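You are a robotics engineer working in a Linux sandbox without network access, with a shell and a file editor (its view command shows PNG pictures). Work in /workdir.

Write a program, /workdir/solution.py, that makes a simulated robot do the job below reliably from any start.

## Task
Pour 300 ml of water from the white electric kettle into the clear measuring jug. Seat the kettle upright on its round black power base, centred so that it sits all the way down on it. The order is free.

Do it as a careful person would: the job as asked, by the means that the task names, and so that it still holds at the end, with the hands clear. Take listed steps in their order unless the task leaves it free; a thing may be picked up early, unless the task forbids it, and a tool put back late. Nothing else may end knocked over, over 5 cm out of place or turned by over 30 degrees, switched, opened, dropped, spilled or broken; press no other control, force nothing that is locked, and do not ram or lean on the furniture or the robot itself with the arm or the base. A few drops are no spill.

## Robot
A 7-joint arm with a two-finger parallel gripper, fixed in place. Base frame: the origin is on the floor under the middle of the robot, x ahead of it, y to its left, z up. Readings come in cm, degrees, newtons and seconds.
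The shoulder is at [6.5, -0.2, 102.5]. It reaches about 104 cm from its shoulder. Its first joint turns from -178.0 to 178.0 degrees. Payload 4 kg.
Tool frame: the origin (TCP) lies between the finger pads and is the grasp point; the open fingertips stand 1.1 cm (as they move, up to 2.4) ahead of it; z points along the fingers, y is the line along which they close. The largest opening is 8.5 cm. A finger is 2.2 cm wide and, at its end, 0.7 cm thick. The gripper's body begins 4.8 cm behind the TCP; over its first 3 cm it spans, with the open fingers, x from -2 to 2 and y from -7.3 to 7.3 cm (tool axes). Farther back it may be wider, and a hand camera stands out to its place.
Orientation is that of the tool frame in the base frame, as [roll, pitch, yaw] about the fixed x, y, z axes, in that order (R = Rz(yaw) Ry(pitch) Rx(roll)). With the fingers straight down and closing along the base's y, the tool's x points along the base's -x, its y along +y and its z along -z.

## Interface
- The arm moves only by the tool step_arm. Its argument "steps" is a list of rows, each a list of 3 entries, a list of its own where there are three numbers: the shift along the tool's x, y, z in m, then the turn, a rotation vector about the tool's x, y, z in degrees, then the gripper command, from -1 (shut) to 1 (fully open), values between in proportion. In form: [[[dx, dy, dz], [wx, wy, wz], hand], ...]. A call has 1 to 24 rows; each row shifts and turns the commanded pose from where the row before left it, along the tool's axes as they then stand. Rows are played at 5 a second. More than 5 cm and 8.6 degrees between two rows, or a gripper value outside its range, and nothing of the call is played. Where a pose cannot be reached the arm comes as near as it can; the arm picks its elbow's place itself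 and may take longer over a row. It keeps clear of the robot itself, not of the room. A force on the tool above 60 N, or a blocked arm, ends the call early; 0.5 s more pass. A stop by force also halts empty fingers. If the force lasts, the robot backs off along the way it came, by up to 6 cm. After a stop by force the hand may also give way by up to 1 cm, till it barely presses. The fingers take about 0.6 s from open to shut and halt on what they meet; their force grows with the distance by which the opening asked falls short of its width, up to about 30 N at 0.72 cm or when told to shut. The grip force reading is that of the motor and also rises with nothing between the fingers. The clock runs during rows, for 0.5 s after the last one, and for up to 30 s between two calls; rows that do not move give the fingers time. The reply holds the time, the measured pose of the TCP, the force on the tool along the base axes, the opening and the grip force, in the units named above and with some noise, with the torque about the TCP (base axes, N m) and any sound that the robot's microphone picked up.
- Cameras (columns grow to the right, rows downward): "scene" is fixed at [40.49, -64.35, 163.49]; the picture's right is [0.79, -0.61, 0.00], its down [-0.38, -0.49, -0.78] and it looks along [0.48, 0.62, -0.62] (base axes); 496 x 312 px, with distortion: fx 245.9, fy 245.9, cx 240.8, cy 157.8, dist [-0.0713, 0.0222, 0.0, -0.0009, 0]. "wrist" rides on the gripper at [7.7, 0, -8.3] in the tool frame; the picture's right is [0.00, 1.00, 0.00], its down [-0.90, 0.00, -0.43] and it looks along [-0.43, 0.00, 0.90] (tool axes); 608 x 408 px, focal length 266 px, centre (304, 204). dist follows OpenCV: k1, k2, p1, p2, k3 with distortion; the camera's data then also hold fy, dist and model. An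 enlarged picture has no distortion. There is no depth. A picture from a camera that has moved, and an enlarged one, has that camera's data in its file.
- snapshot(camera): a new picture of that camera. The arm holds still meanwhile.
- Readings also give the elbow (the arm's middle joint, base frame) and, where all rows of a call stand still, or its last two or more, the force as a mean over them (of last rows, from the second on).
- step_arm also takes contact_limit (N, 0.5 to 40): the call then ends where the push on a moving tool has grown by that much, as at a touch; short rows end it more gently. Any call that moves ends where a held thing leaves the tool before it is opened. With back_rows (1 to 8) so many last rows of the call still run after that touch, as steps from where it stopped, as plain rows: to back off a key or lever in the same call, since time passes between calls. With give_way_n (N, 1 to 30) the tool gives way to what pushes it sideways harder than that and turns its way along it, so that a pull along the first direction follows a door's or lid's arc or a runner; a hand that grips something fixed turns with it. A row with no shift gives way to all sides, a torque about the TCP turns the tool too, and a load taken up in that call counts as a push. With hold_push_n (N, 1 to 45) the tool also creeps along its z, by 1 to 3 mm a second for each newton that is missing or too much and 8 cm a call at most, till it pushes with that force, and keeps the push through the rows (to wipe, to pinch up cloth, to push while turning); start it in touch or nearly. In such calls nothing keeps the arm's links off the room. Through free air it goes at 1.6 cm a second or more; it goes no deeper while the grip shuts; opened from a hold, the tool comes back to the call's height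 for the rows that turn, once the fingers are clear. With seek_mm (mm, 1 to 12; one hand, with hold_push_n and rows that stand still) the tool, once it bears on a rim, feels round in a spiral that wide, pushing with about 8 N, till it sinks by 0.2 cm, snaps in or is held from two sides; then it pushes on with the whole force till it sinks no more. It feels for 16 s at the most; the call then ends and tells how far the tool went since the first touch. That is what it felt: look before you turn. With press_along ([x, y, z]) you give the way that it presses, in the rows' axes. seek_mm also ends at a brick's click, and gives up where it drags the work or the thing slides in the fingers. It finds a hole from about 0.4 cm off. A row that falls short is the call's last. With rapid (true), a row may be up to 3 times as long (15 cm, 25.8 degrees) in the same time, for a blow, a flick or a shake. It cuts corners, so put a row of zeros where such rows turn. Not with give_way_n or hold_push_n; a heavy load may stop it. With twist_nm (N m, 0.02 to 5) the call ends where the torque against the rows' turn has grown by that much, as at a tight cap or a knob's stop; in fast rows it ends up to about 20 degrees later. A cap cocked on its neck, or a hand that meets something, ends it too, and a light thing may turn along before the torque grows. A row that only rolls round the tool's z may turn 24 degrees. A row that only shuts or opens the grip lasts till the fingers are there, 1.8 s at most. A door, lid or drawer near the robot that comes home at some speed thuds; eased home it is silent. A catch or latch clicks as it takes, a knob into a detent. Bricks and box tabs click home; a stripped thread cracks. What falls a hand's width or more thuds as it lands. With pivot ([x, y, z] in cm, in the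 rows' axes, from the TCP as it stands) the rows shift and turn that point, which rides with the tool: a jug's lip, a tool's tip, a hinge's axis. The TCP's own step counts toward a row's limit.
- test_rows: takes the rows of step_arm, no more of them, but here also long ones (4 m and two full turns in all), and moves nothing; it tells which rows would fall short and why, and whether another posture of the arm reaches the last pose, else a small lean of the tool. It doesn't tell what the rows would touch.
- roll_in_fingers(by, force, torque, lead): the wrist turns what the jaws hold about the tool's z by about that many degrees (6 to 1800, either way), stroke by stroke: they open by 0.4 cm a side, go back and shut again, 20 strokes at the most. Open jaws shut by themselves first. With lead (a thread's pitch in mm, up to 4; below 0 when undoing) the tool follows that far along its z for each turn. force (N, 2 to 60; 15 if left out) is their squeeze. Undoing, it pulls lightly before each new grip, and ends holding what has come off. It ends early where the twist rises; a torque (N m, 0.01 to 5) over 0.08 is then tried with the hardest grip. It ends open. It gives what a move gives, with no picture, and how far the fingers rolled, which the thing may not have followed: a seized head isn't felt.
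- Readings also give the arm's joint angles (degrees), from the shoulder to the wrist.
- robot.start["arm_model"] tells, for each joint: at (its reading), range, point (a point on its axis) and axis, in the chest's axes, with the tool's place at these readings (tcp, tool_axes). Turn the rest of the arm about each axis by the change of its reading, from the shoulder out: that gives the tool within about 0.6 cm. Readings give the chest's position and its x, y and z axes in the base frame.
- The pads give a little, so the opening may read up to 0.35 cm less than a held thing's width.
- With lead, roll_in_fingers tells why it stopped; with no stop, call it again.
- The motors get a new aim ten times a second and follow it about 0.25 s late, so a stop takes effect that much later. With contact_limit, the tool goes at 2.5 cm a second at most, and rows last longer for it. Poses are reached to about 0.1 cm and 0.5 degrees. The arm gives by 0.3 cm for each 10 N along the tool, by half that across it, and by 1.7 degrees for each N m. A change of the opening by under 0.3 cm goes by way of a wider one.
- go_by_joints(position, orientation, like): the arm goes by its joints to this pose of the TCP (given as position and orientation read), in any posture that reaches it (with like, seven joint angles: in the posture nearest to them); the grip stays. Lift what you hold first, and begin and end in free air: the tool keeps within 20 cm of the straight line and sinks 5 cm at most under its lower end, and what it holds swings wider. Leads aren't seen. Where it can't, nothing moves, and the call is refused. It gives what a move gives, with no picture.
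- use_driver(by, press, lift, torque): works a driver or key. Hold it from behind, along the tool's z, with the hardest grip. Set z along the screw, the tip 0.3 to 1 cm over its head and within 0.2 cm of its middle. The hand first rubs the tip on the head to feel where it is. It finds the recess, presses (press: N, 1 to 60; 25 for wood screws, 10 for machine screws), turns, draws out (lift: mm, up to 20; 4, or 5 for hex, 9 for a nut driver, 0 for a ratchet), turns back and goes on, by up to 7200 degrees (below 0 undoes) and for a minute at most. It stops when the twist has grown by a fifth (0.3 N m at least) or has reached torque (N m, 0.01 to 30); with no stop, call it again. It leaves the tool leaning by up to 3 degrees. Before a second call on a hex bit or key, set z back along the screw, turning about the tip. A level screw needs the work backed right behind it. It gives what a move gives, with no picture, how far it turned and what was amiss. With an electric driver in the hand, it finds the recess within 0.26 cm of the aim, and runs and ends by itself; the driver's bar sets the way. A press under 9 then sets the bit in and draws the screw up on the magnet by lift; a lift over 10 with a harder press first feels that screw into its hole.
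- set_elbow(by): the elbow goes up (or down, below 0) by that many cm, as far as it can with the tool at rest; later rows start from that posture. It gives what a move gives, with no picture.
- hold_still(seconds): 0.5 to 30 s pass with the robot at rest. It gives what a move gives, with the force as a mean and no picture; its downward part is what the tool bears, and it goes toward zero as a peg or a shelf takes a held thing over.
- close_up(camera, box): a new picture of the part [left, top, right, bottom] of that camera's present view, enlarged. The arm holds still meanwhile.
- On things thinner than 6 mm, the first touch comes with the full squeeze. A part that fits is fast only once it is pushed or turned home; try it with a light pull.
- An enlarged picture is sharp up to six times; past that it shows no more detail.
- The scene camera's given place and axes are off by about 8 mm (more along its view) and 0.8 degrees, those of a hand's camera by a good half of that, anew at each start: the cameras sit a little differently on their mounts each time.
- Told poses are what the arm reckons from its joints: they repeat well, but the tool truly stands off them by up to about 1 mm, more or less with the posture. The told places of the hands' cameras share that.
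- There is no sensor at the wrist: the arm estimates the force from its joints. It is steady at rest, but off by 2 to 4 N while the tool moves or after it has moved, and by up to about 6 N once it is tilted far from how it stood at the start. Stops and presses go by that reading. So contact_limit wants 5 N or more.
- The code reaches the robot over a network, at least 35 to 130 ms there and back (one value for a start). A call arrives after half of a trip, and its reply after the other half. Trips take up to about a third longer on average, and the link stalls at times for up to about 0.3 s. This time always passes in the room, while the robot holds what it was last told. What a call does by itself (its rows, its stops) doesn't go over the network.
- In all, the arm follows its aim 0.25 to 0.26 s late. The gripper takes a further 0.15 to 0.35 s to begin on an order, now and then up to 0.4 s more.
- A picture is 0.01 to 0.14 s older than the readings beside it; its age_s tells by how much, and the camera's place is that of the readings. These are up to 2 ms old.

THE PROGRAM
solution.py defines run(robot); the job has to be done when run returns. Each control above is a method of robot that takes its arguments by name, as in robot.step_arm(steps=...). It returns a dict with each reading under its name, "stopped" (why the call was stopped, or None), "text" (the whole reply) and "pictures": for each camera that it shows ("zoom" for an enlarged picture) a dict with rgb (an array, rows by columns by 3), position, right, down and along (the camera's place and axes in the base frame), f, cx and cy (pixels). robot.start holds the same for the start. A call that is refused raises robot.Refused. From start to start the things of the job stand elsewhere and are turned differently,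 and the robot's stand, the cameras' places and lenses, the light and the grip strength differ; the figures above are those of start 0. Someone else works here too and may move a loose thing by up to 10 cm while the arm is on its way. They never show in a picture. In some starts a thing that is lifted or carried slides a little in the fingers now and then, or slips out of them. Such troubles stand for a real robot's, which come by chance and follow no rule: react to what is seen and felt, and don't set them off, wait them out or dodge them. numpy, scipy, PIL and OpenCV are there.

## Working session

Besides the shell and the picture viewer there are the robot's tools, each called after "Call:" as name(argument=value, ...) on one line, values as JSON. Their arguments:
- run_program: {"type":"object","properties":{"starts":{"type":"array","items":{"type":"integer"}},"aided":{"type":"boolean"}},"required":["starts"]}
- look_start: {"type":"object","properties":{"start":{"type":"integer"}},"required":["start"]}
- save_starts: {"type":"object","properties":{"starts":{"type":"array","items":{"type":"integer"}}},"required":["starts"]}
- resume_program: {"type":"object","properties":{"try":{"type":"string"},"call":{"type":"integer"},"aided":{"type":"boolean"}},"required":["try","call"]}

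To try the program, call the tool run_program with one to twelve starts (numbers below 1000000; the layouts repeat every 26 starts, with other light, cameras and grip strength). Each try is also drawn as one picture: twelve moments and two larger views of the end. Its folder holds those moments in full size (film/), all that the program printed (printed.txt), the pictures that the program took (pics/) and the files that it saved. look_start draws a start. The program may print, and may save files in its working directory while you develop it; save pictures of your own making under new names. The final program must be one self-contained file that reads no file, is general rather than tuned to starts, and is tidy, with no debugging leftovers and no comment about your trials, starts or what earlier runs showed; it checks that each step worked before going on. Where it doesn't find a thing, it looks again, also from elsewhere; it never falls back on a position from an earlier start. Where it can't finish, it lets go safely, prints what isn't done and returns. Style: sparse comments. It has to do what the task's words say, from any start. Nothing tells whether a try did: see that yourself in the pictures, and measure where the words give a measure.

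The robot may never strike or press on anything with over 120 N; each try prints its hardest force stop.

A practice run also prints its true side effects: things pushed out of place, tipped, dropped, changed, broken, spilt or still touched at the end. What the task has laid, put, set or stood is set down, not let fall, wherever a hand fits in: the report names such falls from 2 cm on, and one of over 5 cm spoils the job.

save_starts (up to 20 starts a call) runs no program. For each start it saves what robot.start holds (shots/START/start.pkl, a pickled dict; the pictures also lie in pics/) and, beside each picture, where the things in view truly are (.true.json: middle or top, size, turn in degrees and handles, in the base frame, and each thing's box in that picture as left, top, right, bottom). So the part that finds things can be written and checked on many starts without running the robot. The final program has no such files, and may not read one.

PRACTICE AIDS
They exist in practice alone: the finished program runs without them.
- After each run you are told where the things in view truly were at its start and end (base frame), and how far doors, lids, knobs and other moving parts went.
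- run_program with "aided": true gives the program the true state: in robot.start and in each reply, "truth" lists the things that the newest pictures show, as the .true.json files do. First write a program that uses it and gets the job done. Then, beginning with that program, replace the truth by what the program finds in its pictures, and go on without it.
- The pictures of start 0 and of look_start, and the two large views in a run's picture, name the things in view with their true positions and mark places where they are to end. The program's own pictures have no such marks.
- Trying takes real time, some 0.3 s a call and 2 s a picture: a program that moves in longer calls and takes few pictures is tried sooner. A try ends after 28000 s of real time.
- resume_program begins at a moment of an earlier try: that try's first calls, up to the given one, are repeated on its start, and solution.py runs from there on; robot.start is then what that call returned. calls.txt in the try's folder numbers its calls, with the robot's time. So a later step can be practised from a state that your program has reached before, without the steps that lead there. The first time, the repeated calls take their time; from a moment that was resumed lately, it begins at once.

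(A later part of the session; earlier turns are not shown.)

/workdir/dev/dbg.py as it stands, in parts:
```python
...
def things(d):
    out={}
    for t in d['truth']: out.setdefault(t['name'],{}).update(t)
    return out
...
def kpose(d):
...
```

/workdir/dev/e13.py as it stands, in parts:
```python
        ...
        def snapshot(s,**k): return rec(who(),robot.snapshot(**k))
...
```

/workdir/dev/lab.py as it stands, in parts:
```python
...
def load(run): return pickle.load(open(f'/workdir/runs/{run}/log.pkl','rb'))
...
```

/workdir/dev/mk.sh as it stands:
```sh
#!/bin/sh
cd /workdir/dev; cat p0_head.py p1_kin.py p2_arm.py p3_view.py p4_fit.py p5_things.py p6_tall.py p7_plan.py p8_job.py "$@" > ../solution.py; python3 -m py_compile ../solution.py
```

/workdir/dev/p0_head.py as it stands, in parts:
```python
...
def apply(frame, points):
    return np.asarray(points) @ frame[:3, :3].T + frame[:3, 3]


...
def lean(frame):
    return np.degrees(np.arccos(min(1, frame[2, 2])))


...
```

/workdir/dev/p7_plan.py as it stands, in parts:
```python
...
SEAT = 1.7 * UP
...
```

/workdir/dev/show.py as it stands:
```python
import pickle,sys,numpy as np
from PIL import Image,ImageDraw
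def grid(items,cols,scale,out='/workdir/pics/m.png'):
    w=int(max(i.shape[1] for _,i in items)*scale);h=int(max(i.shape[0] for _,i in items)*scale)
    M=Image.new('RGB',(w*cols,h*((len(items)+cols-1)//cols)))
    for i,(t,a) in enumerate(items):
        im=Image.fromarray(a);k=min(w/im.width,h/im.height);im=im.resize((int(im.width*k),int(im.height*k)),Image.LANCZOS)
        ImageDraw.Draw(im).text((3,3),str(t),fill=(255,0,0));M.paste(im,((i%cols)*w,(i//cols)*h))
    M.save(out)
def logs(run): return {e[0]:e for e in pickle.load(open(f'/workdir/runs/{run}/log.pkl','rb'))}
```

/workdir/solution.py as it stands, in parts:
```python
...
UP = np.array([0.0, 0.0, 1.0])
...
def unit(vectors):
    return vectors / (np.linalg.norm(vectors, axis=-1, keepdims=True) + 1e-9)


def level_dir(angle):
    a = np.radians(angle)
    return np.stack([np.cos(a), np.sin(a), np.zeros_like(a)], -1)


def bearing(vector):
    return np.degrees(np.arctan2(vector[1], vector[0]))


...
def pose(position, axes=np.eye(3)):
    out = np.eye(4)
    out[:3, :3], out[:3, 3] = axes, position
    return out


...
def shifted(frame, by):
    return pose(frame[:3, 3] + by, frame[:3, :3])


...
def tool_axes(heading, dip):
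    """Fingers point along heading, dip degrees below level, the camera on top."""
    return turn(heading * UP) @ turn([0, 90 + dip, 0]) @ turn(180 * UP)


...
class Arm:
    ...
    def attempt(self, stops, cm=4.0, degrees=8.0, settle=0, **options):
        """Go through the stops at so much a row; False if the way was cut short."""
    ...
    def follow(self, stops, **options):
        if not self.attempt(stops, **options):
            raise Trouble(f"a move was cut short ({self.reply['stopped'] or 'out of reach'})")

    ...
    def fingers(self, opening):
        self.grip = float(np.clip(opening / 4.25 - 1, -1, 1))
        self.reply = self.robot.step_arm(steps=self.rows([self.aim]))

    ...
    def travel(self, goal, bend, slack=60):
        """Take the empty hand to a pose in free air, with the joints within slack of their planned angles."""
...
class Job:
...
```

```bash
cd /workdir/runs; for d in 040_start12 040_start19 040_start20 036_start12 036_start20 035_start12 035_start20; do echo "## $d"; grep -E "seated|inspect|down|base|slip" $d/notes.txt | cut -c1-170 | head -16; done; cat /workdir/dev/p4_fit.py /workdir/dev/p5_things.py
```

```text
## 040_start12
34 #19 inspect 3 0.96 90.08 13.27 91.21 10.03 176.04
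174 #36 base 0.75 0.30
180 #37 slip -0.09 -0.30 -0.00
193 #37 down 0.90 -10.46 0.40
201 #42 seated 0.89 -0.16 0.10 -0.35 9.24 | r 0 0 1 s 0.1 0.0 0.2
222 #46 base 0.70 0.33
228 #47 slip 0.03 -0.15 -0.00
250 #47 down 2.40 -10.51 2.50
259 #52 seated 0.89 0.30 0.10 -0.43 6.89 | r 1 0 1 s 0.1 0.1 0.2
280 #56 base 0.64 0.37
285 #57 slip -0.14 -0.36 -0.00
306 #57 down 2.10 -10.15 0.80
315 #62 seated 0.87 0.12 -0.02 -0.75 3.34 | r 1 0 0 s 0.1 0.1 0.2
## 040_start19
39 #19 inspect 3 0.91 82.75 0.85 90.29 3.01 81.04
104 #48 inspect 3 0.92 82.74 0.83 90.28 2.92 72.64
254 #65 base 0.58 1.30
262 #66 base 0.69 1.13
268 #67 slip -0.23 -0.70 -0.00
281 #67 down 0.90 -3.88 7.10
290 #72 seated 0.85 0.66 0.12 0.67 9.34 | r 1 0 0 s 0.1 0.1 0.2
311 #76 base 0.55 0.58
316 #77 slip -0.23 -0.52 -0.00
335 #77 down 1.80 -3.33 8.30
345 #82 seated 0.91 0.71 0.25 0.61 10.72 | r 1 0 0 s 0.1 0.1 0.2
366 #86 base 0.62 0.60
371 #87 slip -0.46 -0.94 -0.00
386 #87 down 1.20 -5.86 6.20
395 #92 seated 0.87 0.69 0.06 0.44 9.63 | r 1 0 0 s 0.0 0.1 0.2
## 040_start20
36 #19 inspect 3 0.85 87.08 8.47 90.79 6.68 43.44
89 #38 inspect 3 0.86 87.06 8.44 90.77 6.56 41.95
142 #57 inspect 3 0.82 87.01 8.53 90.65 6.44 48.64
198 #76 inspect 3 0.84 87.09 8.45 90.79 6.54 41.29
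257 #95 inspect 3 0.84 87.05 8.49 90.74 6.50 44.16
315 #114 inspect 3 0.83 87.13 8.45 90.78 6.85 39.58
458 #131 base 0.62 0.09
463 #132 slip 0.06 -0.20 -0.00
474 #132 down 0.60 -9.01 2.30
483 #137 seated 0.88 0.83 -0.24 0.10 4.42 | r 1 0 0 s 0.0 0.2 0.2
## 036_start12
33 #19 inspect 3 0.96 90.11 13.19 91.20 9.94 178.81
171 #34 base 0.76 0.38
176 #35 slip -0.13 -0.37 -0.00
199 #35 down 2.40 -10.69 0.60
209 #40 seated 0.88 0.35 -0.08 -0.57 6.87 | r 0 0 0 s 0.1 0.1 0.2
230 #44 base 0.58 0.50
236 #45 slip -0.21 -0.44 -0.00
262 #45 down 3.00 -10.24 3.70
272 #50 seated 0.87 0.01 0.09 -0.84 5.65 | r 1 0 1 s 0.0 0.1 0.1
294 #54 base 0.55 0.13
299 #55 slip -0.23 -0.47 -0.00
323 #55 down 2.70 -10.80 -0.60
333 #60 seated 0.88 -0.01 -0.19 -1.11 3.13 | r 1 0 1 s 0.1 0.1 0.1
## 036_start20
34 #19 inspect 3 0.85 87.07 8.44 90.71 6.40 44.81
164 #34 base 0.63 0.13
170 #35 slip -0.08 -0.32 -0.00
180 #35 down 0.60 -8.24 5.30
189 #40 seated 0.87 0.72 -0.67 0.07 4.57 | r 1 0 0 s 0.0 0.2 0.1
210 #44 base 0.60 1.85
213 #45 base 0.62 0.13
218 #46 slip -0.06 -0.21 -0.00
225 #46 down 0.00 -7.33 5.20
235 #51 seated 0.66 3.08 -1.04 -0.12 4.57 | r 1 1 1 s -0.1 0.1 0.1
255 #55 base 0.62 1.21
258 #56 base 0.61 0.73
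263 #57 slip 0.01 -0.15 -0.00
276 #57 down 0.90 -7.25 6.00
285 #62 seated 0.90 -0.24 -0.06 0.10 3.11 | r 1 0 1 s 0.0 0.1 0.1
## 035_start12
34 #19 inspect 3 0.96 90.09 13.19 91.19 10.01 178.76
165 #34 base 0.76 0.32
176 #37 slip -0.07 -0.32 0.00
184 #37 down 0.60 -10.82 1.00
193 #42 seated 0.91 -0.04 -0.01 -0.38 9.33 | r 1 0 1 s 0.1 0.1 0.1
## 035_start20
34 #19 inspect 3 0.84 87.08 8.44 90.69 6.50 46.02
164 #34 base 0.64 0.13
174 #37 slip 0.17 -0.58 0.00
181 #37 down 0.30 -9.07 3.30
192 #42 seated 0.88 0.64 0.09 0.19 5.13 | r 1 0 0 s 0.0 0.2 0.1


FIXED = np.zeros(6)
FLAT = [1, 1, 0, 0, 0, 0]
NEARLY = [0.5, 0.5, 0.3, 0.3, 0.3, 0]
TILTING = [1, 1, 0.3, 3, 3, 0]
LEANING = [1, 1, 0.7, 5, 5, 5]
WIDE = (3, 2, 1.2, 0.8, 0.4, 0.3)


def ring(radius, height, keep=None):
    """Points of a level circle, with the ways along it and out of it."""
    out = level_dir(np.arange(0.0, 360, 4))
    out = out if keep is None else out[keep(out)]
    return np.stack([radius * out + height * UP, np.cross(UP, out), out], 1)


def tube(path, radius, eye):
    """The same for both borders of a round bar, as seen from eye."""
    along = unit(np.gradient(path, axis=0))
    sight = unit(np.cross(along, np.cross(eye - path, along)))
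    lean = radius / np.sum(sight * (eye - path), 1, keepdims=True)
    sides = [lean * sight + side * np.sqrt(np.abs(1 - lean ** 2)) * np.cross(along, sight) for side in (1, -1)]
    return np.concatenate([np.stack([path + radius * out, along, out], 1) for out in sides])


def edges(view, outline, frame, reach):
    """Where the picture has an edge within reach of each point of an outline.

    Outlines of black parts point from dark to light; the clear jug's edges may go either way.
    """
    marks, dark = outline(apply(np.linalg.inv(frame), view.frame[:3, 3]))
    pixels = view.pixels(apply(frame, marks[:, 0]))
    seen = view.shows(pixels)
    if seen.sum() < 8:
        return None
    marks, pixels = marks[seen], pixels[seen]
    along, out = (view.pixels(apply(frame, marks[:, 0] + 0.05 * marks[:, i])) - pixels for i in (1, 2))
    normal = unit(along[:, ::-1] * [1, -1])
    normal *= np.sign(np.sum(normal * out, 1, keepdims=True))
    scale = np.median(np.linalg.norm(along, axis=1)) / 0.05
    step = max(0.5, reach * scale / 16)
    offsets = step * np.arange(-20, 21)
    profile = view.sample(cv2.GaussianBlur(view.gray, (0, 0), max(0.6, step)),
                          pixels[:, None] + normal[:, None] * offsets[:, None])
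    if dark:
        light = np.maximum(profile.max(1, keepdims=True), 0.4 * np.median(view.gray[::4, ::4]))
        slope = np.gradient(np.maximum(profile / light, 0.33), axis=1) / 0.04
    else:
        slope = np.abs(cv2.blur(np.gradient(profile, axis=1), (1, 3)))
    best = np.argmax((slope * np.exp(-0.5 * (offsets / max(reach * scale, 2)) ** 2))[:, 1:-1], 1) + 1
    before, peak, after = (slope[np.arange(len(best)), best + i] for i in (-1, 0, 1))
    shift = offsets[best] + step * np.clip((after - before) / (2 * (2 * peak - before - after) + 1e-6), -1, 1)
    weight = np.clip(peak, 0, 1)
    slack = max(0.7, 0.25 * reach * scale)
    met = weight * (np.abs(shift) < 2 * slack)
    return marks[:, 0], pixels + normal * shift[:, None], normal * (weight / slack)[:, None], met


def fit(views, things, reaches, mount=np.zeros(6)):
    """Lay outlines on the pictures' edges.

    things holds (outline, pose, how far each of its six freedoms may be off); mount is the same for the camera.
    Returns the poses, the share of each outline that met an edge, and the camera's shift.
    """
    spread = np.array([thing[2] for thing in things] + [mount], float)
    cameras = [view.frame for view in views]

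    def place(x):
        shifts = x.reshape(-1, 6) * spread
        for view, camera in zip(views, cameras):
            view.frame = nudged(camera, shifts[-1])
        return [nudged(thing[1], shift) for thing, shift in zip(things, shifts)]

    def misfit(x):
        frames = place(x)
        return np.concatenate([x] + [np.sum((view.pixels(apply(frames[i], points)) - found) * normal, 1)
                                     for view, i, (points, found, normal, _) in pairs])

    x = np.zeros(spread.size)
    for reach in reaches:
        frames = place(x)
        pairs = [(view, i, edges(view, thing[0], frames[i], reach)) for view in views for i, thing in enumerate(things)]
        pairs = [pair for pair in pairs if pair[2]]
        x = least_squares(misfit, x, loss="cauchy", max_nfev=8).x
    shares = [np.mean(np.concatenate([[0.0]] + [found[3] for _, i, found in pairs if i == thing]))
              for thing in range(len(things))]
    return place(x), shares, x[-6:] * mount


HANDLE = CubicSpline([0, 2.3, 4.5, 6.9, 10.6, 14.4, 16.8, 18.9, 20.7], [
    (7.0, 0, 17.82), (9.26, 0, 17.87), (11.34, 0, 17.14), (12.2, 0, 14.98), (12.42, 0, 11.29), (12.61, 0, 7.51),
    (11.98, 0, 5.22), (10.21, 0, 4.16), (8.41, 0, 3.84)])(np.linspace(0.3, 20.5, 44))


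def handle_outline(eye):
    marks = tube(HANDLE, 1.1, eye)
    sight = eye - marks[:, 0]
    ahead = np.clip(-np.sum(marks[:, 0, :2] * sight[:, :2], 1) / np.sum(sight[:, :2] ** 2, 1), 0, 1)
    x, y, z = (marks[:, 0] + ahead[:, None] * sight).T
    past_body = (np.hypot(x, y) > 7.9 - 0.085 * z) | (z > 20.5) | (ahead == 0)
    past_handle = np.linalg.norm(np.cross(HANDLE - marks[:, :1], unit(sight)[:, None]), axis=-1).min(1) > 1
    return marks[past_body & past_handle], True


def kettle_outline(eye):
    """The kettle stands on its origin with the handle toward x."""
    lid = ring(5.92, 19.66, lambda out: (np.abs(out[:, 0] - 0.175) < 0.775) & (eye[2] > 24))
    band = ring(7.8, 1.28, lambda out: out @ eye > 10 + 0.1 * eye[2])
    band[:, 2] = UP
    return np.concatenate([handle_outline(eye)[0], lid, band]), True


def base_outline(eye):
    far, near = ring(8.98, 2.1, lambda out: out @ eye < 8), ring(8.98, 0.1, lambda out: out @ eye > 10)
    return np.concatenate([far, near]), True


def jug_outline(eye):
    heights = np.linspace(0.8, 13, 30)[:, None]
    sides = tube(heights * UP, 4.96 + 0.073 * heights, eye * [1, 1, 0] + 7 * UP)
    return np.concatenate([ring(6, 14.54), ring(4.91, 0.1, lambda out: out @ eye > 0), sides]), False


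def contrast(views, outline, frame):
    """How much lighter the pictures are just outside an outline than just inside."""
    gains = []
    for view in views:
        marks = outline(apply(np.linalg.inv(frame), view.frame[:3, 3]))[0]
        pixels = view.pixels(apply(frame, marks[:, None, 0] + marks[:, None, 2] * [[-0.7], [0.7]]))
        inside, outside = view.sample(view.gray, pixels)[view.shows(pixels).all(1)].T
        gains.append((outside - inside) / (outside + inside + 40))
    return np.mean(np.concatenate(gains + [np.zeros(20)]))


def peaks(votes, count):
    votes, found = votes.copy(), []
    for _ in range(count):
        best = np.unravel_index(votes.argmax(), votes.shape)
        found.append((np.r_[GRID[best], COUNTER], votes[best]))
        votes[np.linalg.norm(GRID - GRID[best], axis=-1) < 6] = -1
    return found


def jug_places(views, taken):
    """The likeliest places of the jug with their scores, best first."""
    votes = ring_votes(views, 5.9, 102.5, False) + cv2.dilate(ring_votes(views, 4.7, 88.2, False), np.ones((3, 3)))
    found = []
    for place, vote in [peak for peak in peaks(votes, 16) if np.linalg.norm(peak[0] - taken, axis=1).min() > 12][:6]:
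        (jug,), (share,), _ = fit(views, [(jug_outline, pose(place), FLAT)], (0.8, 0.4))
        found.append((vote + share, jug[:3, 3]))
    note('places', *sorted(f[0] for f in found)[:-4:-1])
    return sorted(found, key=lambda entry: -entry[0])


def search(view, outline, frame, reach):
    """Slide an outline over the counter to where the picture shows it best; also tells how well."""
    marks, dark = outline(apply(np.linalg.inv(frame), view.frame[:3, 3]))
    points = apply(frame, marks[:, 0])
    along, out = ((view.pixels(apply(frame, marks[:, 0] + 0.05 * marks[:, i])) - view.pixels(points)) @ [1, 1j]
                  for i in (1, 2))
    normal = 1j * along / np.abs(along) * np.sign(np.imag(out / along))
    flat = cv2.GaussianBlur(view.gray, (0, 0), max(0.8, 0.2 * view.focal / apart(frame, view.frame)))
    rows, columns = np.gradient(flat)
    slope = (columns + 1j * rows) / np.hypot(np.hypot(rows, columns), 0.1 * flat + 2 if dark else 0.6)
    shifts = np.mgrid[-reach:reach:0.3, -reach:reach:0.3, 0:1].reshape(3, -1).T
    pixels = view.pixels(points + shifts[:, None])
    seen = view.shows(pixels)
    met = (view.sample(slope.real, pixels) + 1j * view.sample(slope.imag, pixels)) / normal
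    scores = (seen * np.real(met if dark else met ** 2)).sum(1) / np.maximum(seen.sum(1), 0.7 * len(points))
    return shifted(frame, shifts[scores.argmax()]), scores.max()


LEVELS = np.arange(1.2, 9, 0.03)


def wall_steps(view, jug):
    """For each level, how much less red light there is just inside the jug's far and near walls than outside."""
    red = cv2.GaussianBlur(np.log(view.rgb[..., 0] + 8.0), (0, 0), 0.8)
    toward = bearing(apply(np.linalg.inv(jug), view.frame[:3, 3]))
    out, heights = level_dir(toward + np.r_[120:241:2, -60:61:2]), LEVELS[:, None, None]
    outside, inside = (view.pixels(apply(jug, (4.7 + 0.072 * heights + by) * out + heights * UP)) for by in (0.1, -0.1))
    return cv2.blur(view.sample(red, outside) - view.sample(red, inside), (3, 1)) * view.shows(outside)


def water_in(steps, from_above):
    """The ml up to the water's edge, or None.

    Ripples move its far and near sides apart by equal amounts; from above, only the far side shows well.
    """
    far, near = gaussian_filter1d(np.tanh(steps / 0.025).reshape(len(LEVELS), 2, -1).mean(2).clip(0), 2, axis=0).T
    if from_above:
        level, clear = LEVELS[far.argmax()] - 0.12, far.max() > 0.8
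        note('water', far.max(), level, 0.0)
    else:
        scores = np.sqrt(np.outer(far, near)) * np.exp(-((LEVELS[:, None] - LEVELS - 0.2) / 1.2) ** 4)
        level, clear = LEVELS[list(np.unravel_index(scores.argmax(), scores.shape))].mean(), scores.max() > 0.6
        note('water', scores.max(), level, np.diff(LEVELS[list(np.unravel_index(scores.argmax(), scores.shape))])[0])
    return np.pi * (4.73 + 0.036 * (level + 0.5)) ** 2 * (level - 0.5) if clear else None
```

```bash
cd /workdir/dev; python3 - <<'E'
exec(open('lab.py').read())
for r in ('040_start12','040_start19','040_start20','035_start0','035_start1','035_start2','035_start3','035_start6'):
    L=load(r); print('##',r)
    for e in L:
        if 'Zinspect' in e[0] or (r[:3]=='035' and 'find_base' in e[0]):
            for t in e[5]:
                if any(k in t['name'] for k in ('base','scale','jar')) and 'button' not in t['name']: print('  ',t['name'],{k:v for k,v in t.items() if k in('top','centre','size','yaw','tilt')})
            break
E
sed -n 1,200p p1_kin.py
```

```text
## 040_start12
   kettle base {'top': [90.2, 13.2, 91.0], 'size': [2.0, 2.0], 'yaw': -83.0}
   kettle base {'centre': [90.3, 13.2, 90.5], 'size': [17.9, 17.9, 2.3], 'yaw': -83.0, 'tilt': 10}
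   kettle base plug {'centre': [101.9, 3.0, 97.5], 'size': [3.6, 4.0, 4.3], 'yaw': -90.0, 'tilt': 90}
   kitchen scale {'centre': [76.1, -2.7, 88.9], 'size': [17.0, 22.0, 1.8], 'yaw': -89.0, 'tilt': 0}
   kettle base cord {'centre': [100.6, 6.7, 89.9]}
   glass storage jar {'centre': [94.0, -9.0, 96.2], 'size': [10.0, 10.0, 16.4], 'yaw': -90.0, 'tilt': 0}
## 040_start19
   kettle base {'top': [82.7, 0.8, 90.0], 'size': [2.0, 2.0], 'yaw': -114.0}
   kettle base {'centre': [82.7, 0.8, 89.5], 'size': [17.9, 17.9, 2.3], 'yaw': -114.0, 'tilt': 2}
   kettle base plug {'centre': [91.9, -7.0, 97.5], 'size': [3.6, 4.0, 4.3], 'yaw': -90.0, 'tilt': 90}
   kettle base cord {'centre': [89.5, -4.3, 90.2]}
   kitchen scale {'centre': [65.9, -12.8, 88.9], 'size': [17.0, 22.0, 1.8], 'yaw': -88.0, 'tilt': 0}
   glass storage jar {'centre': [84.0, -19.0, 96.2], 'size': [10.0, 10.0, 16.4], 'yaw': -90.0, 'tilt': 0}
## 040_start20
   kettle base {'top': [87.1, 8.5, 90.6], 'size': [2.0, 2.0], 'yaw': 125.0}
   kettle base {'centre': [87.1, 8.4, 90.1], 'size': [17.9, 17.9, 2.3], 'yaw': 125.0, 'tilt': 7}
   kettle base plug {'centre': [96.9, 3.0, 97.5], 'size': [3.6, 4.0, 4.3], 'yaw': -90.0, 'tilt': 90}
   kettle base cord {'centre': [88.4, 4.3, 90.2]}
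   kitchen scale {'centre': [70.2, -3.4, 88.9], 'size': [17.0, 22.0, 1.8], 'yaw': -89.0, 'tilt': 0}
   glass storage jar {'centre': [89.0, -9.0, 96.2], 'size': [10.0, 10.0, 16.4], 'yaw': -90.0, 'tilt': 0}
## 035_start0
   kettle base {'top': [84.4, 7.7, 89.7], 'size': [2.0, 2.0], 'yaw': -79.0}
   kitchen scale {'centre': [71.5, -12.5, 88.9], 'size': [17.0, 22.0, 1.8], 'yaw': -90.0, 'tilt': 0}
## 035_start1
   kettle base {'top': [68.8, 21.4, 89.7], 'size': [2.0, 2.0], 'yaw': -84.0}
## 035_start2
   kettle base {'top': [81.8, 17.2, 89.7], 'size': [2.0, 2.0], 'yaw': -92.0}
## 035_start3
   kettle base {'top': [84.0, 25.0, 89.7], 'size': [2.0, 2.0], 'yaw': -90.0}
## 035_start6
   kettle base {'top': [69.2, -47.9, 89.7], 'size': [2.0, 2.0], 'yaw': -127.0}
   kitchen scale {'centre': [41.7, -52.3, 88.9], 'size': [17.0, 22.0, 1.8], 'yaw': -135.0, 'tilt': 0}
   glass storage jar {'centre': [49.5, -69.3, 96.2], 'size': [10.0, 10.0, 16.4], 'yaw': -135.0, 'tilt': 0}


class Kinematics:
    """The arm's model; every method works on many postures at once."""

    def __init__(self, start):
        model = start["arm_model"]
        chest = pose(start["chest position"], np.array(start["chest axes"]).T)
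        self.at = np.array(model["at"])
        self.low, self.high = np.array(model["range"]).T
        self.points = apply(chest, model["point"])
        self.axes = np.array(model["axis"]) @ chest[:3, :3].T
        self.tool = chest @ pose(model["tcp"], turn(turn_of(np.array(model["tool_axes"]).T)))
        tool, points = self.forward(np.zeros((1, 7)))
        self.shoulder = np.r_[points[0, 0, :2], points[0, 1, 2]]
        self.upper, self.fore, self.hand = np.diff(np.r_[points[0, 1::2, 2], tool[0, 2, 3]])

    def forward(self, q):
        """Tool poses and the places of the joints."""
        frame = np.tile(np.eye(4), (len(q), 1, 1))
        points = np.empty((len(q), 7, 3))
        for i in range(7):
            points[:, i] = frame[:, :3, :3] @ self.points[i] + frame[:, :3, 3]
            frame[:, :3, :3] = frame[:, :3, :3] @ turn(np.outer(q[:, i] - self.at[i], self.axes[i]))
            frame[:, :3, 3] = points[:, i] - frame[:, :3, :3] @ self.points[i]
        return frame @ self.tool, points

    def inverse(self, poses, bend):
        """Joint angles with the elbow at its highest and the wrist bent up (-1) or down (1)."""
        wrist = poses[:, :3, 3] - self.hand * poses[:, :3, 2] - self.shoulder
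        cosine = ((wrist ** 2).sum(1) - self.upper ** 2 - self.fore ** 2) / (2 * self.upper * self.fore)
        elbow = np.arccos(np.clip(cosine, -1, 1))
        swing = np.arctan2(wrist[:, 1], wrist[:, 0])
        lean = (np.arctan2(np.hypot(wrist[:, 0], wrist[:, 1]), wrist[:, 2])
                - np.arctan2(self.fore * np.sin(elbow), self.upper + self.fore * np.cos(elbow)))
        forearm = Rotation.from_euler("ZY", np.c_[swing, lean + elbow]).as_matrix()
        m = forearm.transpose(0, 2, 1) @ poses[:, :3, :3]
        return np.degrees(np.c_[swing, lean, 0 * lean, elbow, -np.arctan2(bend * m[:, 1, 2], bend * m[:, 0, 2]),
                                bend * np.arccos(np.clip(m[:, 2, 2], -1, 1)),
                                np.arctan2(bend * m[:, 2, 1], bend * m[:, 2, 0])])

    def margin(self, q):
        """Degrees left to the nearest joint limit; a nearly straight elbow counts as one."""
        room = np.minimum(q - self.low, self.high - q)
        room[:, 3] = np.minimum(2 * (self.high[3] - q[:, 3]), q[:, 3] - 15)
        return room.min(1)
```

```bash
cd /workdir; cmp solution.py dev/sol_v048.py && echo same; ls runs | tail -3; ls dev/e2*.py
cat > dev/e21.py <<'E'

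def note(*a,**k): pass
def run(robot):
    J=Job(robot); A=J.arm; b=np.array(things(robot.start)['kettle base']['top']); b[2]=88; out=[]
    a0=bearing(b-A.kin.shoulder); ax=tool_axes(a0,55)
    def see(tag):
        f=robot.hold_still(seconds=.5)['mean force']; r=robot.snapshot(camera='wrist'); t=things(r); k=t.get('kettle base',{}); out.append((tag,r['pictures']['wrist']))
        print(tag,np.round(A.aim[:3,3],1),np.round(f),k.get('top'),k.get('yaw'),k.get('tilt'),[x['centre'] for x in r['truth'] if 'cord' in x['name']])
        return np.r_[k['top'][:2],88] if 'top' in k else None
    def above(p): return pose(p+22*UP-9*level_dir(a0),ax)
    def push(b,D,n,step):
        spot=b-10.8*D
        A.follow([above(spot),pose(spot+6*UP,ax)],cm=2)
        print(A.attempt([pose(spot+3.1*UP,ax)],cm=.5,contact_limit=7))
        A.attempt([shifted(A.aim,1.1*D)],cm=.4)
        for i in range(n):
            if not A.attempt([shifted(A.aim,step*D)],cm=.3,contact_limit=15): print('stopped'); break
            see('push')
        A.follow([shifted(A.aim,-.5*D),shifted(A.aim,-.5*D+4*UP),above(b+n*step*D)],cm=2); robot.hold_still(seconds=2)
        return see('end')
    A.fingers(0)
    A.travel(above(b),1); see('start')
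    c=push(b,level_dir(100),4,2.2)
    D=unit(b+4*level_dir(95)-c); c=push(c,D,2,np.linalg.norm(b+4*level_dir(95)-c)/2)
    pickle.dump(out,open('z.pkl','wb'))
E
cd dev && ./mk.sh dbg.py e21.py && echo built
```

```text
same
048_start1061
048_start1062
048_start1063
dev/e2.py
built
```

Call:
run_program(starts=[12,19,20], aided=true)

```text
start 12: the program crashed; ended at 42 s after 27 calls; force stops 0; side effects: kettle base was pushed out of place; picture: runs/049_start12/film.png
truly, at the start (base frame, cm): electric kettle middle [41.2, 44.7, 97.8], turned 12.0 degrees; measuring jug middle [45.4, 1.5, 95.2], turned 72.0 degrees; kettle base top [90.2, 13.2, 91.0], turned -83.0 degrees; kettle lid middle [38.4, 44.1, 107.9], turned to -0.0 degrees (shut 0.0, open 82.0); kettle switch middle [45.6, 35.8, 90.2], turned to -0.0 degrees (shut 0.0, open 14.0)
truly, at the end (base frame, cm): electric kettle middle [41.2, 44.7, 97.8], turned 12.0 degrees; measuring jug middle [45.4, 1.5, 95.2], turned 72.0 degrees; kettle base top [93.7, 20.9, 91.0], turned -125.0 degrees; kettle base middle [93.8, 20.9, 90.5], turned -125.0 degrees; teacup middle [107.4, 31.0, 111.4], turned -60.0 degrees; lunch box middle [107.4, 10.0, 110.4], turned -93.0 degrees; lunch box lid middle [107.1, 10.0, 115.0], turned to -0.0 degrees (shut 0.0, open 105.0); tumbler middle [74.2, 40.5, 95.0], turned -90.0 degrees; kettle base plug middle [101.9, 3.0, 97.5], turned -90.0 degrees; kettle base cord middle [100.3, 7.2, 89.9]; funnel middle [107.4, 48.0, 114.5], turned -90.0 degrees; tumbler middle [74.2, 50.0, 95.0], turned -90.0 degrees; lid middle [94.0, -9.0, 104.7], turned -90.0 degrees; kitchen scale middle [76.1, -2.7, 88.9], turned -89.0 degrees; dish rack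 middle [82.5, 54.0, 94.3], turned -90.0 degrees; teaspoon middle [61.0, 39.5, 88.7], turned -82.0 degrees
truly, parts that move: kettle lid turns from 0 (shut) to 82 (open) degrees: -0 at the start, -0 to -0 on the way, -0 at the end; kettle switch turns from 0 (shut) to 14 (open) degrees: -0 at the start, -0 to -0 on the way, -0 at the end; lunch box lid turns from 0 (shut) to 105 (open) degrees: -0 at the start, -0 to -0 on the way, -0 at the end; kitchen scale tare button slides from 0 (shut) to 2 (open) mm: -0 at the start, -0 to -0 on the way, -0 at the end
start [ 81.3  11.8 110. ] [-2. -0. -0.] [90.2, 13.2, 91.0] -83.0 10 [[100.6, 6.7, 89.9]]
True
push [91.5  5.8 91.1] [-2. -3. -1.] [91.0, 16.0, 91.0] -92.0 10 [[100.7, 7.2, 90.0]]
push [91.1  8.  91.1] [-3. -4. -1.] [91.9, 18.1, 91.0] -103.0 10 [[100.7, 7.3, 90.0]]
push [90.7 10.1 91.1] [-2. -1. -1.] [93.2, 20.1, 91.0] -116.0 10 [[100.7, 7.4, 90.0]]
push [90.4 12.3 91.1] [-3. -3. -0.] [94.1, 21.7, 90.9] -124.0 10 [[100.6, 7.5, 89.9]]
end [ 79.8  20.5 110. ] [-2.  0. -2.] [93.7, 20.9, 91.0] -125.0 10 [[100.3, 7.2, 89.9]]
Traceback (most recent call last):
  File "solution.py", line 1144, in run
    D=unit(b+4*level_dir(95)-c); c=push(c,D,2,np.linalg.norm(b+4*level_dir(95)-c)/2)
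                                   ~~~~^^^^^^^^^^^^^^^^^^^^^^^^^^^^^^^^^^^^^^^^^^^^^
  File "solution.py", line 1133, in push
    A.follow([above(spot),pose(spot+6*UP,ax)],cm=2)
    ~~~~~~~~^^^^^^^^^^^^^^^^^^^^^^^^^^^^^^^^^^^^^^^
  File "solution.py", line 186, in follow
    raise Trouble(f"a move was cut short ({self.reply['stopped'] or 'out of reach'})")
<run_path>.Trouble: a move was cut short (out of reach)

start 19: the program ran to its end; ended at 59 s after 38 calls; force stops 0; side effects: none; picture: runs/049_start19/film.png
truly, at the start (base frame, cm): electric kettle middle [34.4, 22.3, 97.8], turned -90.0 degrees; measuring jug middle [31.8, -7.6, 95.2], turned 162.0 degrees; kettle base top [82.7, 0.8, 90.0], turned -114.0 degrees; dish cloth middle [40.9, -26.3, 89.4], its own corners [[38.8, -22.6, 88.1], [35.0, -28.3, 88.1], [48.1, -33.5, 88.1], [50.4, -14.9, 88.1]], 30% lying open; kitchen scale tare button middle [57.5, -18.6, 89.9], slid to -0.0 (shut 0.0, open 0.2); kettle lid middle [34.5, 25.1, 107.9], turned to -0.0 degrees (shut 0.0, open 82.0)
truly, at the end (base frame, cm): electric kettle middle [34.4, 22.3, 97.8], turned -90.0 degrees; measuring jug middle [31.8, -7.6, 95.2], turned 162.0 degrees; kettle base top [84.0, 3.1, 90.1], turned -127.0 degrees; kettle base middle [84.1, 3.1, 89.6], turned -127.0 degrees; kettle base plug middle [91.9, -7.0, 97.5], turned -90.0 degrees; lunch box middle [97.4, 0.0, 110.4], turned -93.0 degrees; lunch box lid middle [97.1, 0.0, 115.0], turned to -0.0 degrees (shut 0.0, open 105.0); kettle base cord middle [89.9, -4.0, 90.3]; lid middle [84.8, -19.9, 104.7], turned -93.0 degrees; kitchen scale middle [65.9, -12.8, 88.9], turned -88.0 degrees; teacup middle [97.4, 21.0, 111.4],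 turned -60.0 degrees; glass storage jar middle [84.9, -19.9, 96.2], turned -93.0 degrees; tumbler middle [64.2, 30.5, 95.0], turned -90.0 degrees; kitchen scale tare button middle [57.5, -18.6, 89.9], slid to -0.0 (shut 0.0, open 0.2); cereal bowl middle [97.4, -22.0, 111.7], turned -90.0 degrees; teaspoon middle [51.0, 29.5, 88.7], turned -82.0 degrees
truly, parts that move: kitchen scale tare button slides from 0 (shut) to 2 (open) mm: -0 at the start, -0 to -0 on the way, -0 at the end; kettle lid turns from 0 (shut) to 82 (open) degrees: -0 at the start, -0 to -0 on the way, -0 at the end; lunch box lid turns from 0 (shut) to 105 (open) degrees: -0 at the start, -0 to -0 on the way, -0 at the end
start [ 73.7   0.7 110. ] [-2.  1.  1.] [82.7, 0.8, 90.0] -114.0 2 [[89.5, -4.3, 90.2]]
False
push [84.1 -6.6 94. ] [-1.  0.  3.] [82.7, 0.8, 90.0] -114.0 2 [[89.5, -4.3, 90.2]]
push [83.7 -4.4 94. ] [-1.  1.  2.] [82.7, 0.8, 90.0] -114.0 2 [[89.5, -4.3, 90.2]]
push [83.3 -2.3 94. ] [-1.  1.  2.] [82.7, 0.8, 90.0] -114.0 2 [[89.5, -4.3, 90.2]]
push [82.9 -0.1 94. ] [-1.  0.  2.] [82.7, 0.8, 90.0] -114.0 2 [[89.5, -4.3, 90.2]]
end [ 72.2   9.4 110. ] [-0.  2.  1.] [82.7, 0.8, 90.0] -114.0 2 [[89.5, -4.3, 90.2]]
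True
push [83.4 -6.9 91.1] [-0. -2.  2.] [83.5, 2.7, 90.1] -120.0 3 [[89.9, -3.4, 90.3]]
push [83.2 -4.9 91.1] [-3. -4.  3.] [84.1, 4.4, 90.1] -125.0 3 [[90.1, -2.6, 90.4]]
end [ 73.4   4.7 110. ] [0. 2. 2.] [84.0, 3.1, 90.1] -127.0 3 [[89.9, -4.0, 90.3]]

start 20: the program ran to its end; ended at 58 s after 38 calls; force stops 0; side effects: none; picture: runs/049_start20/film.png
truly, at the start (base frame, cm): electric kettle middle [37.0, 25.9, 97.8], turned 175.0 degrees; measuring jug middle [40.2, -3.9, 95.2], turned -174.0 degrees; kettle base top [87.1, 8.5, 90.6], turned 125.0 degrees; dish cloth middle [45.9, -16.3, 89.4], its own corners [[43.8, -12.6, 88.1], [40.0, -18.3, 88.1], [53.1, -23.5, 88.1], [55.4, -4.9, 88.1]], 30% lying open; kettle lid middle [39.8, 25.6, 107.9], turned to -0.0 degrees (shut 0.0, open 82.0); kitchen scale tare button middle [61.6, -9.0, 89.9], slid to -0.0 (shut 0.0, open 0.2)
truly, at the end (base frame, cm): electric kettle middle [37.0, 25.9, 97.8], turned 175.0 degrees; measuring jug middle [40.2, -3.9, 95.2], turned -174.0 degrees; kettle base top [87.1, 8.5, 90.6], turned 125.0 degrees; kettle base middle [87.1, 8.4, 90.1], turned 125.0 degrees; kettle base cord middle [88.4, 4.3, 90.2]; kettle base plug middle [96.9, 3.0, 97.5], turned -90.0 degrees; lunch box middle [102.4, 10.0, 110.4], turned -93.0 degrees; lunch box lid middle [102.1, 10.0, 115.0], turned to -0.0 degrees (shut 0.0, open 105.0); lid middle [89.9, -10.2, 104.7], turned -100.0 degrees; kitchen scale middle [70.2, -3.4, 88.9], turned -89.0 degrees; glass storage jar middle [90.2, -10.3, 96.2], turned -100.0 degrees; teacup middle [102.4, 31.0, 111.4], turned -60.0 degrees; cereal bowl middle [102.4, -12.0, 111.7], turned -90.0 degrees; tumbler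 middle [69.2, 40.5, 95.0], turned -90.0 degrees; teapot lid middle [74.4, -22.5, 100.9], turned 0.0 degrees; teapot middle [74.0, -22.5, 93.9], turned 0.0 degrees
truly, parts that move: kettle lid turns from 0 (shut) to 82 (open) degrees: -0 at the start, -0 to -0 on the way, -0 at the end; kitchen scale tare button slides from 0 (shut) to 2 (open) mm: -0 at the start, -0 to -0 on the way, -0 at the end; lunch box lid turns from 0 (shut) to 105 (open) degrees: -0 at the start, -0 to -0 on the way, -0 at the end; dial turns from 0 (shut) to 355 (open) degrees: 0 at the start, 0 to 0 on the way, 0 at the end
start [ 78.1   7.6 110. ] [-2. -1.  1.] [87.1, 8.5, 90.6] 125.0 7 [[88.4, 4.3, 90.2]]
False
push [88.1  2.  95.1] [-2. -1.  0.] [87.1, 8.5, 90.6] 125.0 7 [[88.4, 4.3, 90.2]]
push [87.7  4.1 95.1] [-4. -2.  3.] [87.1, 8.5, 90.6] 125.0 7 [[88.4, 4.3, 90.2]]
push [87.3  6.3 95.1] [-3. -1. -0.] [87.1, 8.5, 90.6] 125.0 7 [[88.4, 4.3, 90.2]]
push [87.   8.5 95.1] [-2. -1.  2.] [87.1, 8.5, 90.6] 125.0 7 [[88.4, 4.3, 90.2]]
end [ 76.6  16.2 110. ] [-2.  1. -1.] [87.1, 8.5, 90.6] 125.0 7 [[88.4, 4.3, 90.2]]
False
push [87.6  1.4 94. ] [-3. -0.  1.] [87.1, 8.5, 90.6] 125.0 7 [[88.4, 4.3, 90.2]]
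push [87.5  3.4 94. ] [-2.  0.  1.] [87.1, 8.5, 90.6] 125.0 7 [[88.4, 4.3, 90.2]]
end [ 77.8  11.5 110. ] [-3. -1.  0.] [87.1, 8.5, 90.6] 125.0 7 [[88.4, 4.3, 90.2]]
```

```bash
cd /workdir/dev; cat > e22.py <<'E'

_seat=Job.seat
def seat2(self):
    n=len(CUR['log'])
    try: _seat(self)
    finally:
        t={}
        for e in CUR['log'][-4:]:
            for k,v in things({'truth':e[5] or []}).items(): t.setdefault(k,{}).update(v)
        T=kpose({'truth':list(t.values())}); b=t.get('kettle base',{})
        if T is not None:
            c=np.array(b.get('centre',[0,0,0]))
            print('seat',self.seatings,self.seated,'K',np.round(T[:3,3],1),'lean %.1f to %.0f yaw %.0f'%(lean(T),bearing(T[:3,2]),bearing(T[:3,0])),'B',b.get('top'),b.get('centre'),b.get('tilt'),'rel',np.round(T[:3,3]-c,1),'estB',np.round(apply(self.base,SEAT),1),'%.1f'%lean(self.base))
Job.seat=seat2
E
./mk.sh dbg.py e13.py e22.py && echo ok; cat e13.py | head -5; cat sm.py
```

```text
ok

AFTER=None; NOTES=[]; CUR={}
def note(tag,*v,E=None):
    s=tag+' '+' '.join('%.2f'%x if isinstance(x,(float,np.floating)) else str(x) for x in v)
    if E is not None and CUR.get('truth'):
import sys,glob,re
for d in sorted(glob.glob(f'/workdir/runs/{sys.argv[1]}_start*'),key=lambda d:int(d.split('start')[1])):
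    try: N=open(d+'/notes.txt').read().split('\n')
    except: continue
    s=int(d.split('start')[1]); o=['%d(L%d)'%(s,s%26)]; reads=[]; wat=None
    for l in N:
        w=l.split()
        if len(w)<3: continue
        t=w[2]
        if t=='water': wat=w; continue
        if t=='sight' and float(w[4])>.5 and float(w[5])<1: continue
        if t=='read':
            if w[4]!='None': reads.append('%.1f:%.0f'%(float(w[3]),float(w[4]))+('~' if abs(float(wat[5]))>.3 else '')+('(%s)'%wat[3] if float(wat[3])<.72 else ''))
            elif float(wat[3])>.35 or float(w[3])>76: reads.append('%.1f:-(%s@%s)'%(float(w[3]),wat[3],wat[4]))
            continue
        if reads: o.append(' '.join(reads)); reads=[]
        if t=='see' and float(w[3])>.68 and float(w[4])<.6: continue
        if t=='held' and float(w[3])>.72 and float(w[4])<1.4: continue
        if t in('pinch','slip') or (t=='down' and .1<float(w[3])<.7) or (t=='base' and float(w[3])>.6 and float(w[4])<.6): continue
        if t=='survey' and min(map(float,w[3:-1]))>.75 and float(w[-1])<2 or t=='jug' and float(w[3])>2 or t=='places' and float(w[3])>1.3 or t=='fault' or t=='align' or t=='joints' or t=='read' and w[3]=='65.00': continue
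        if t=='plan' and float(w[3])<6: continue
        o.append(w[1]+'R' if t=='REFUSED' else ' '.join(w[1:] if t not in('plan','seated') else w[2:]))
    print('; '.join(o+[' '.join(reads)]))
```

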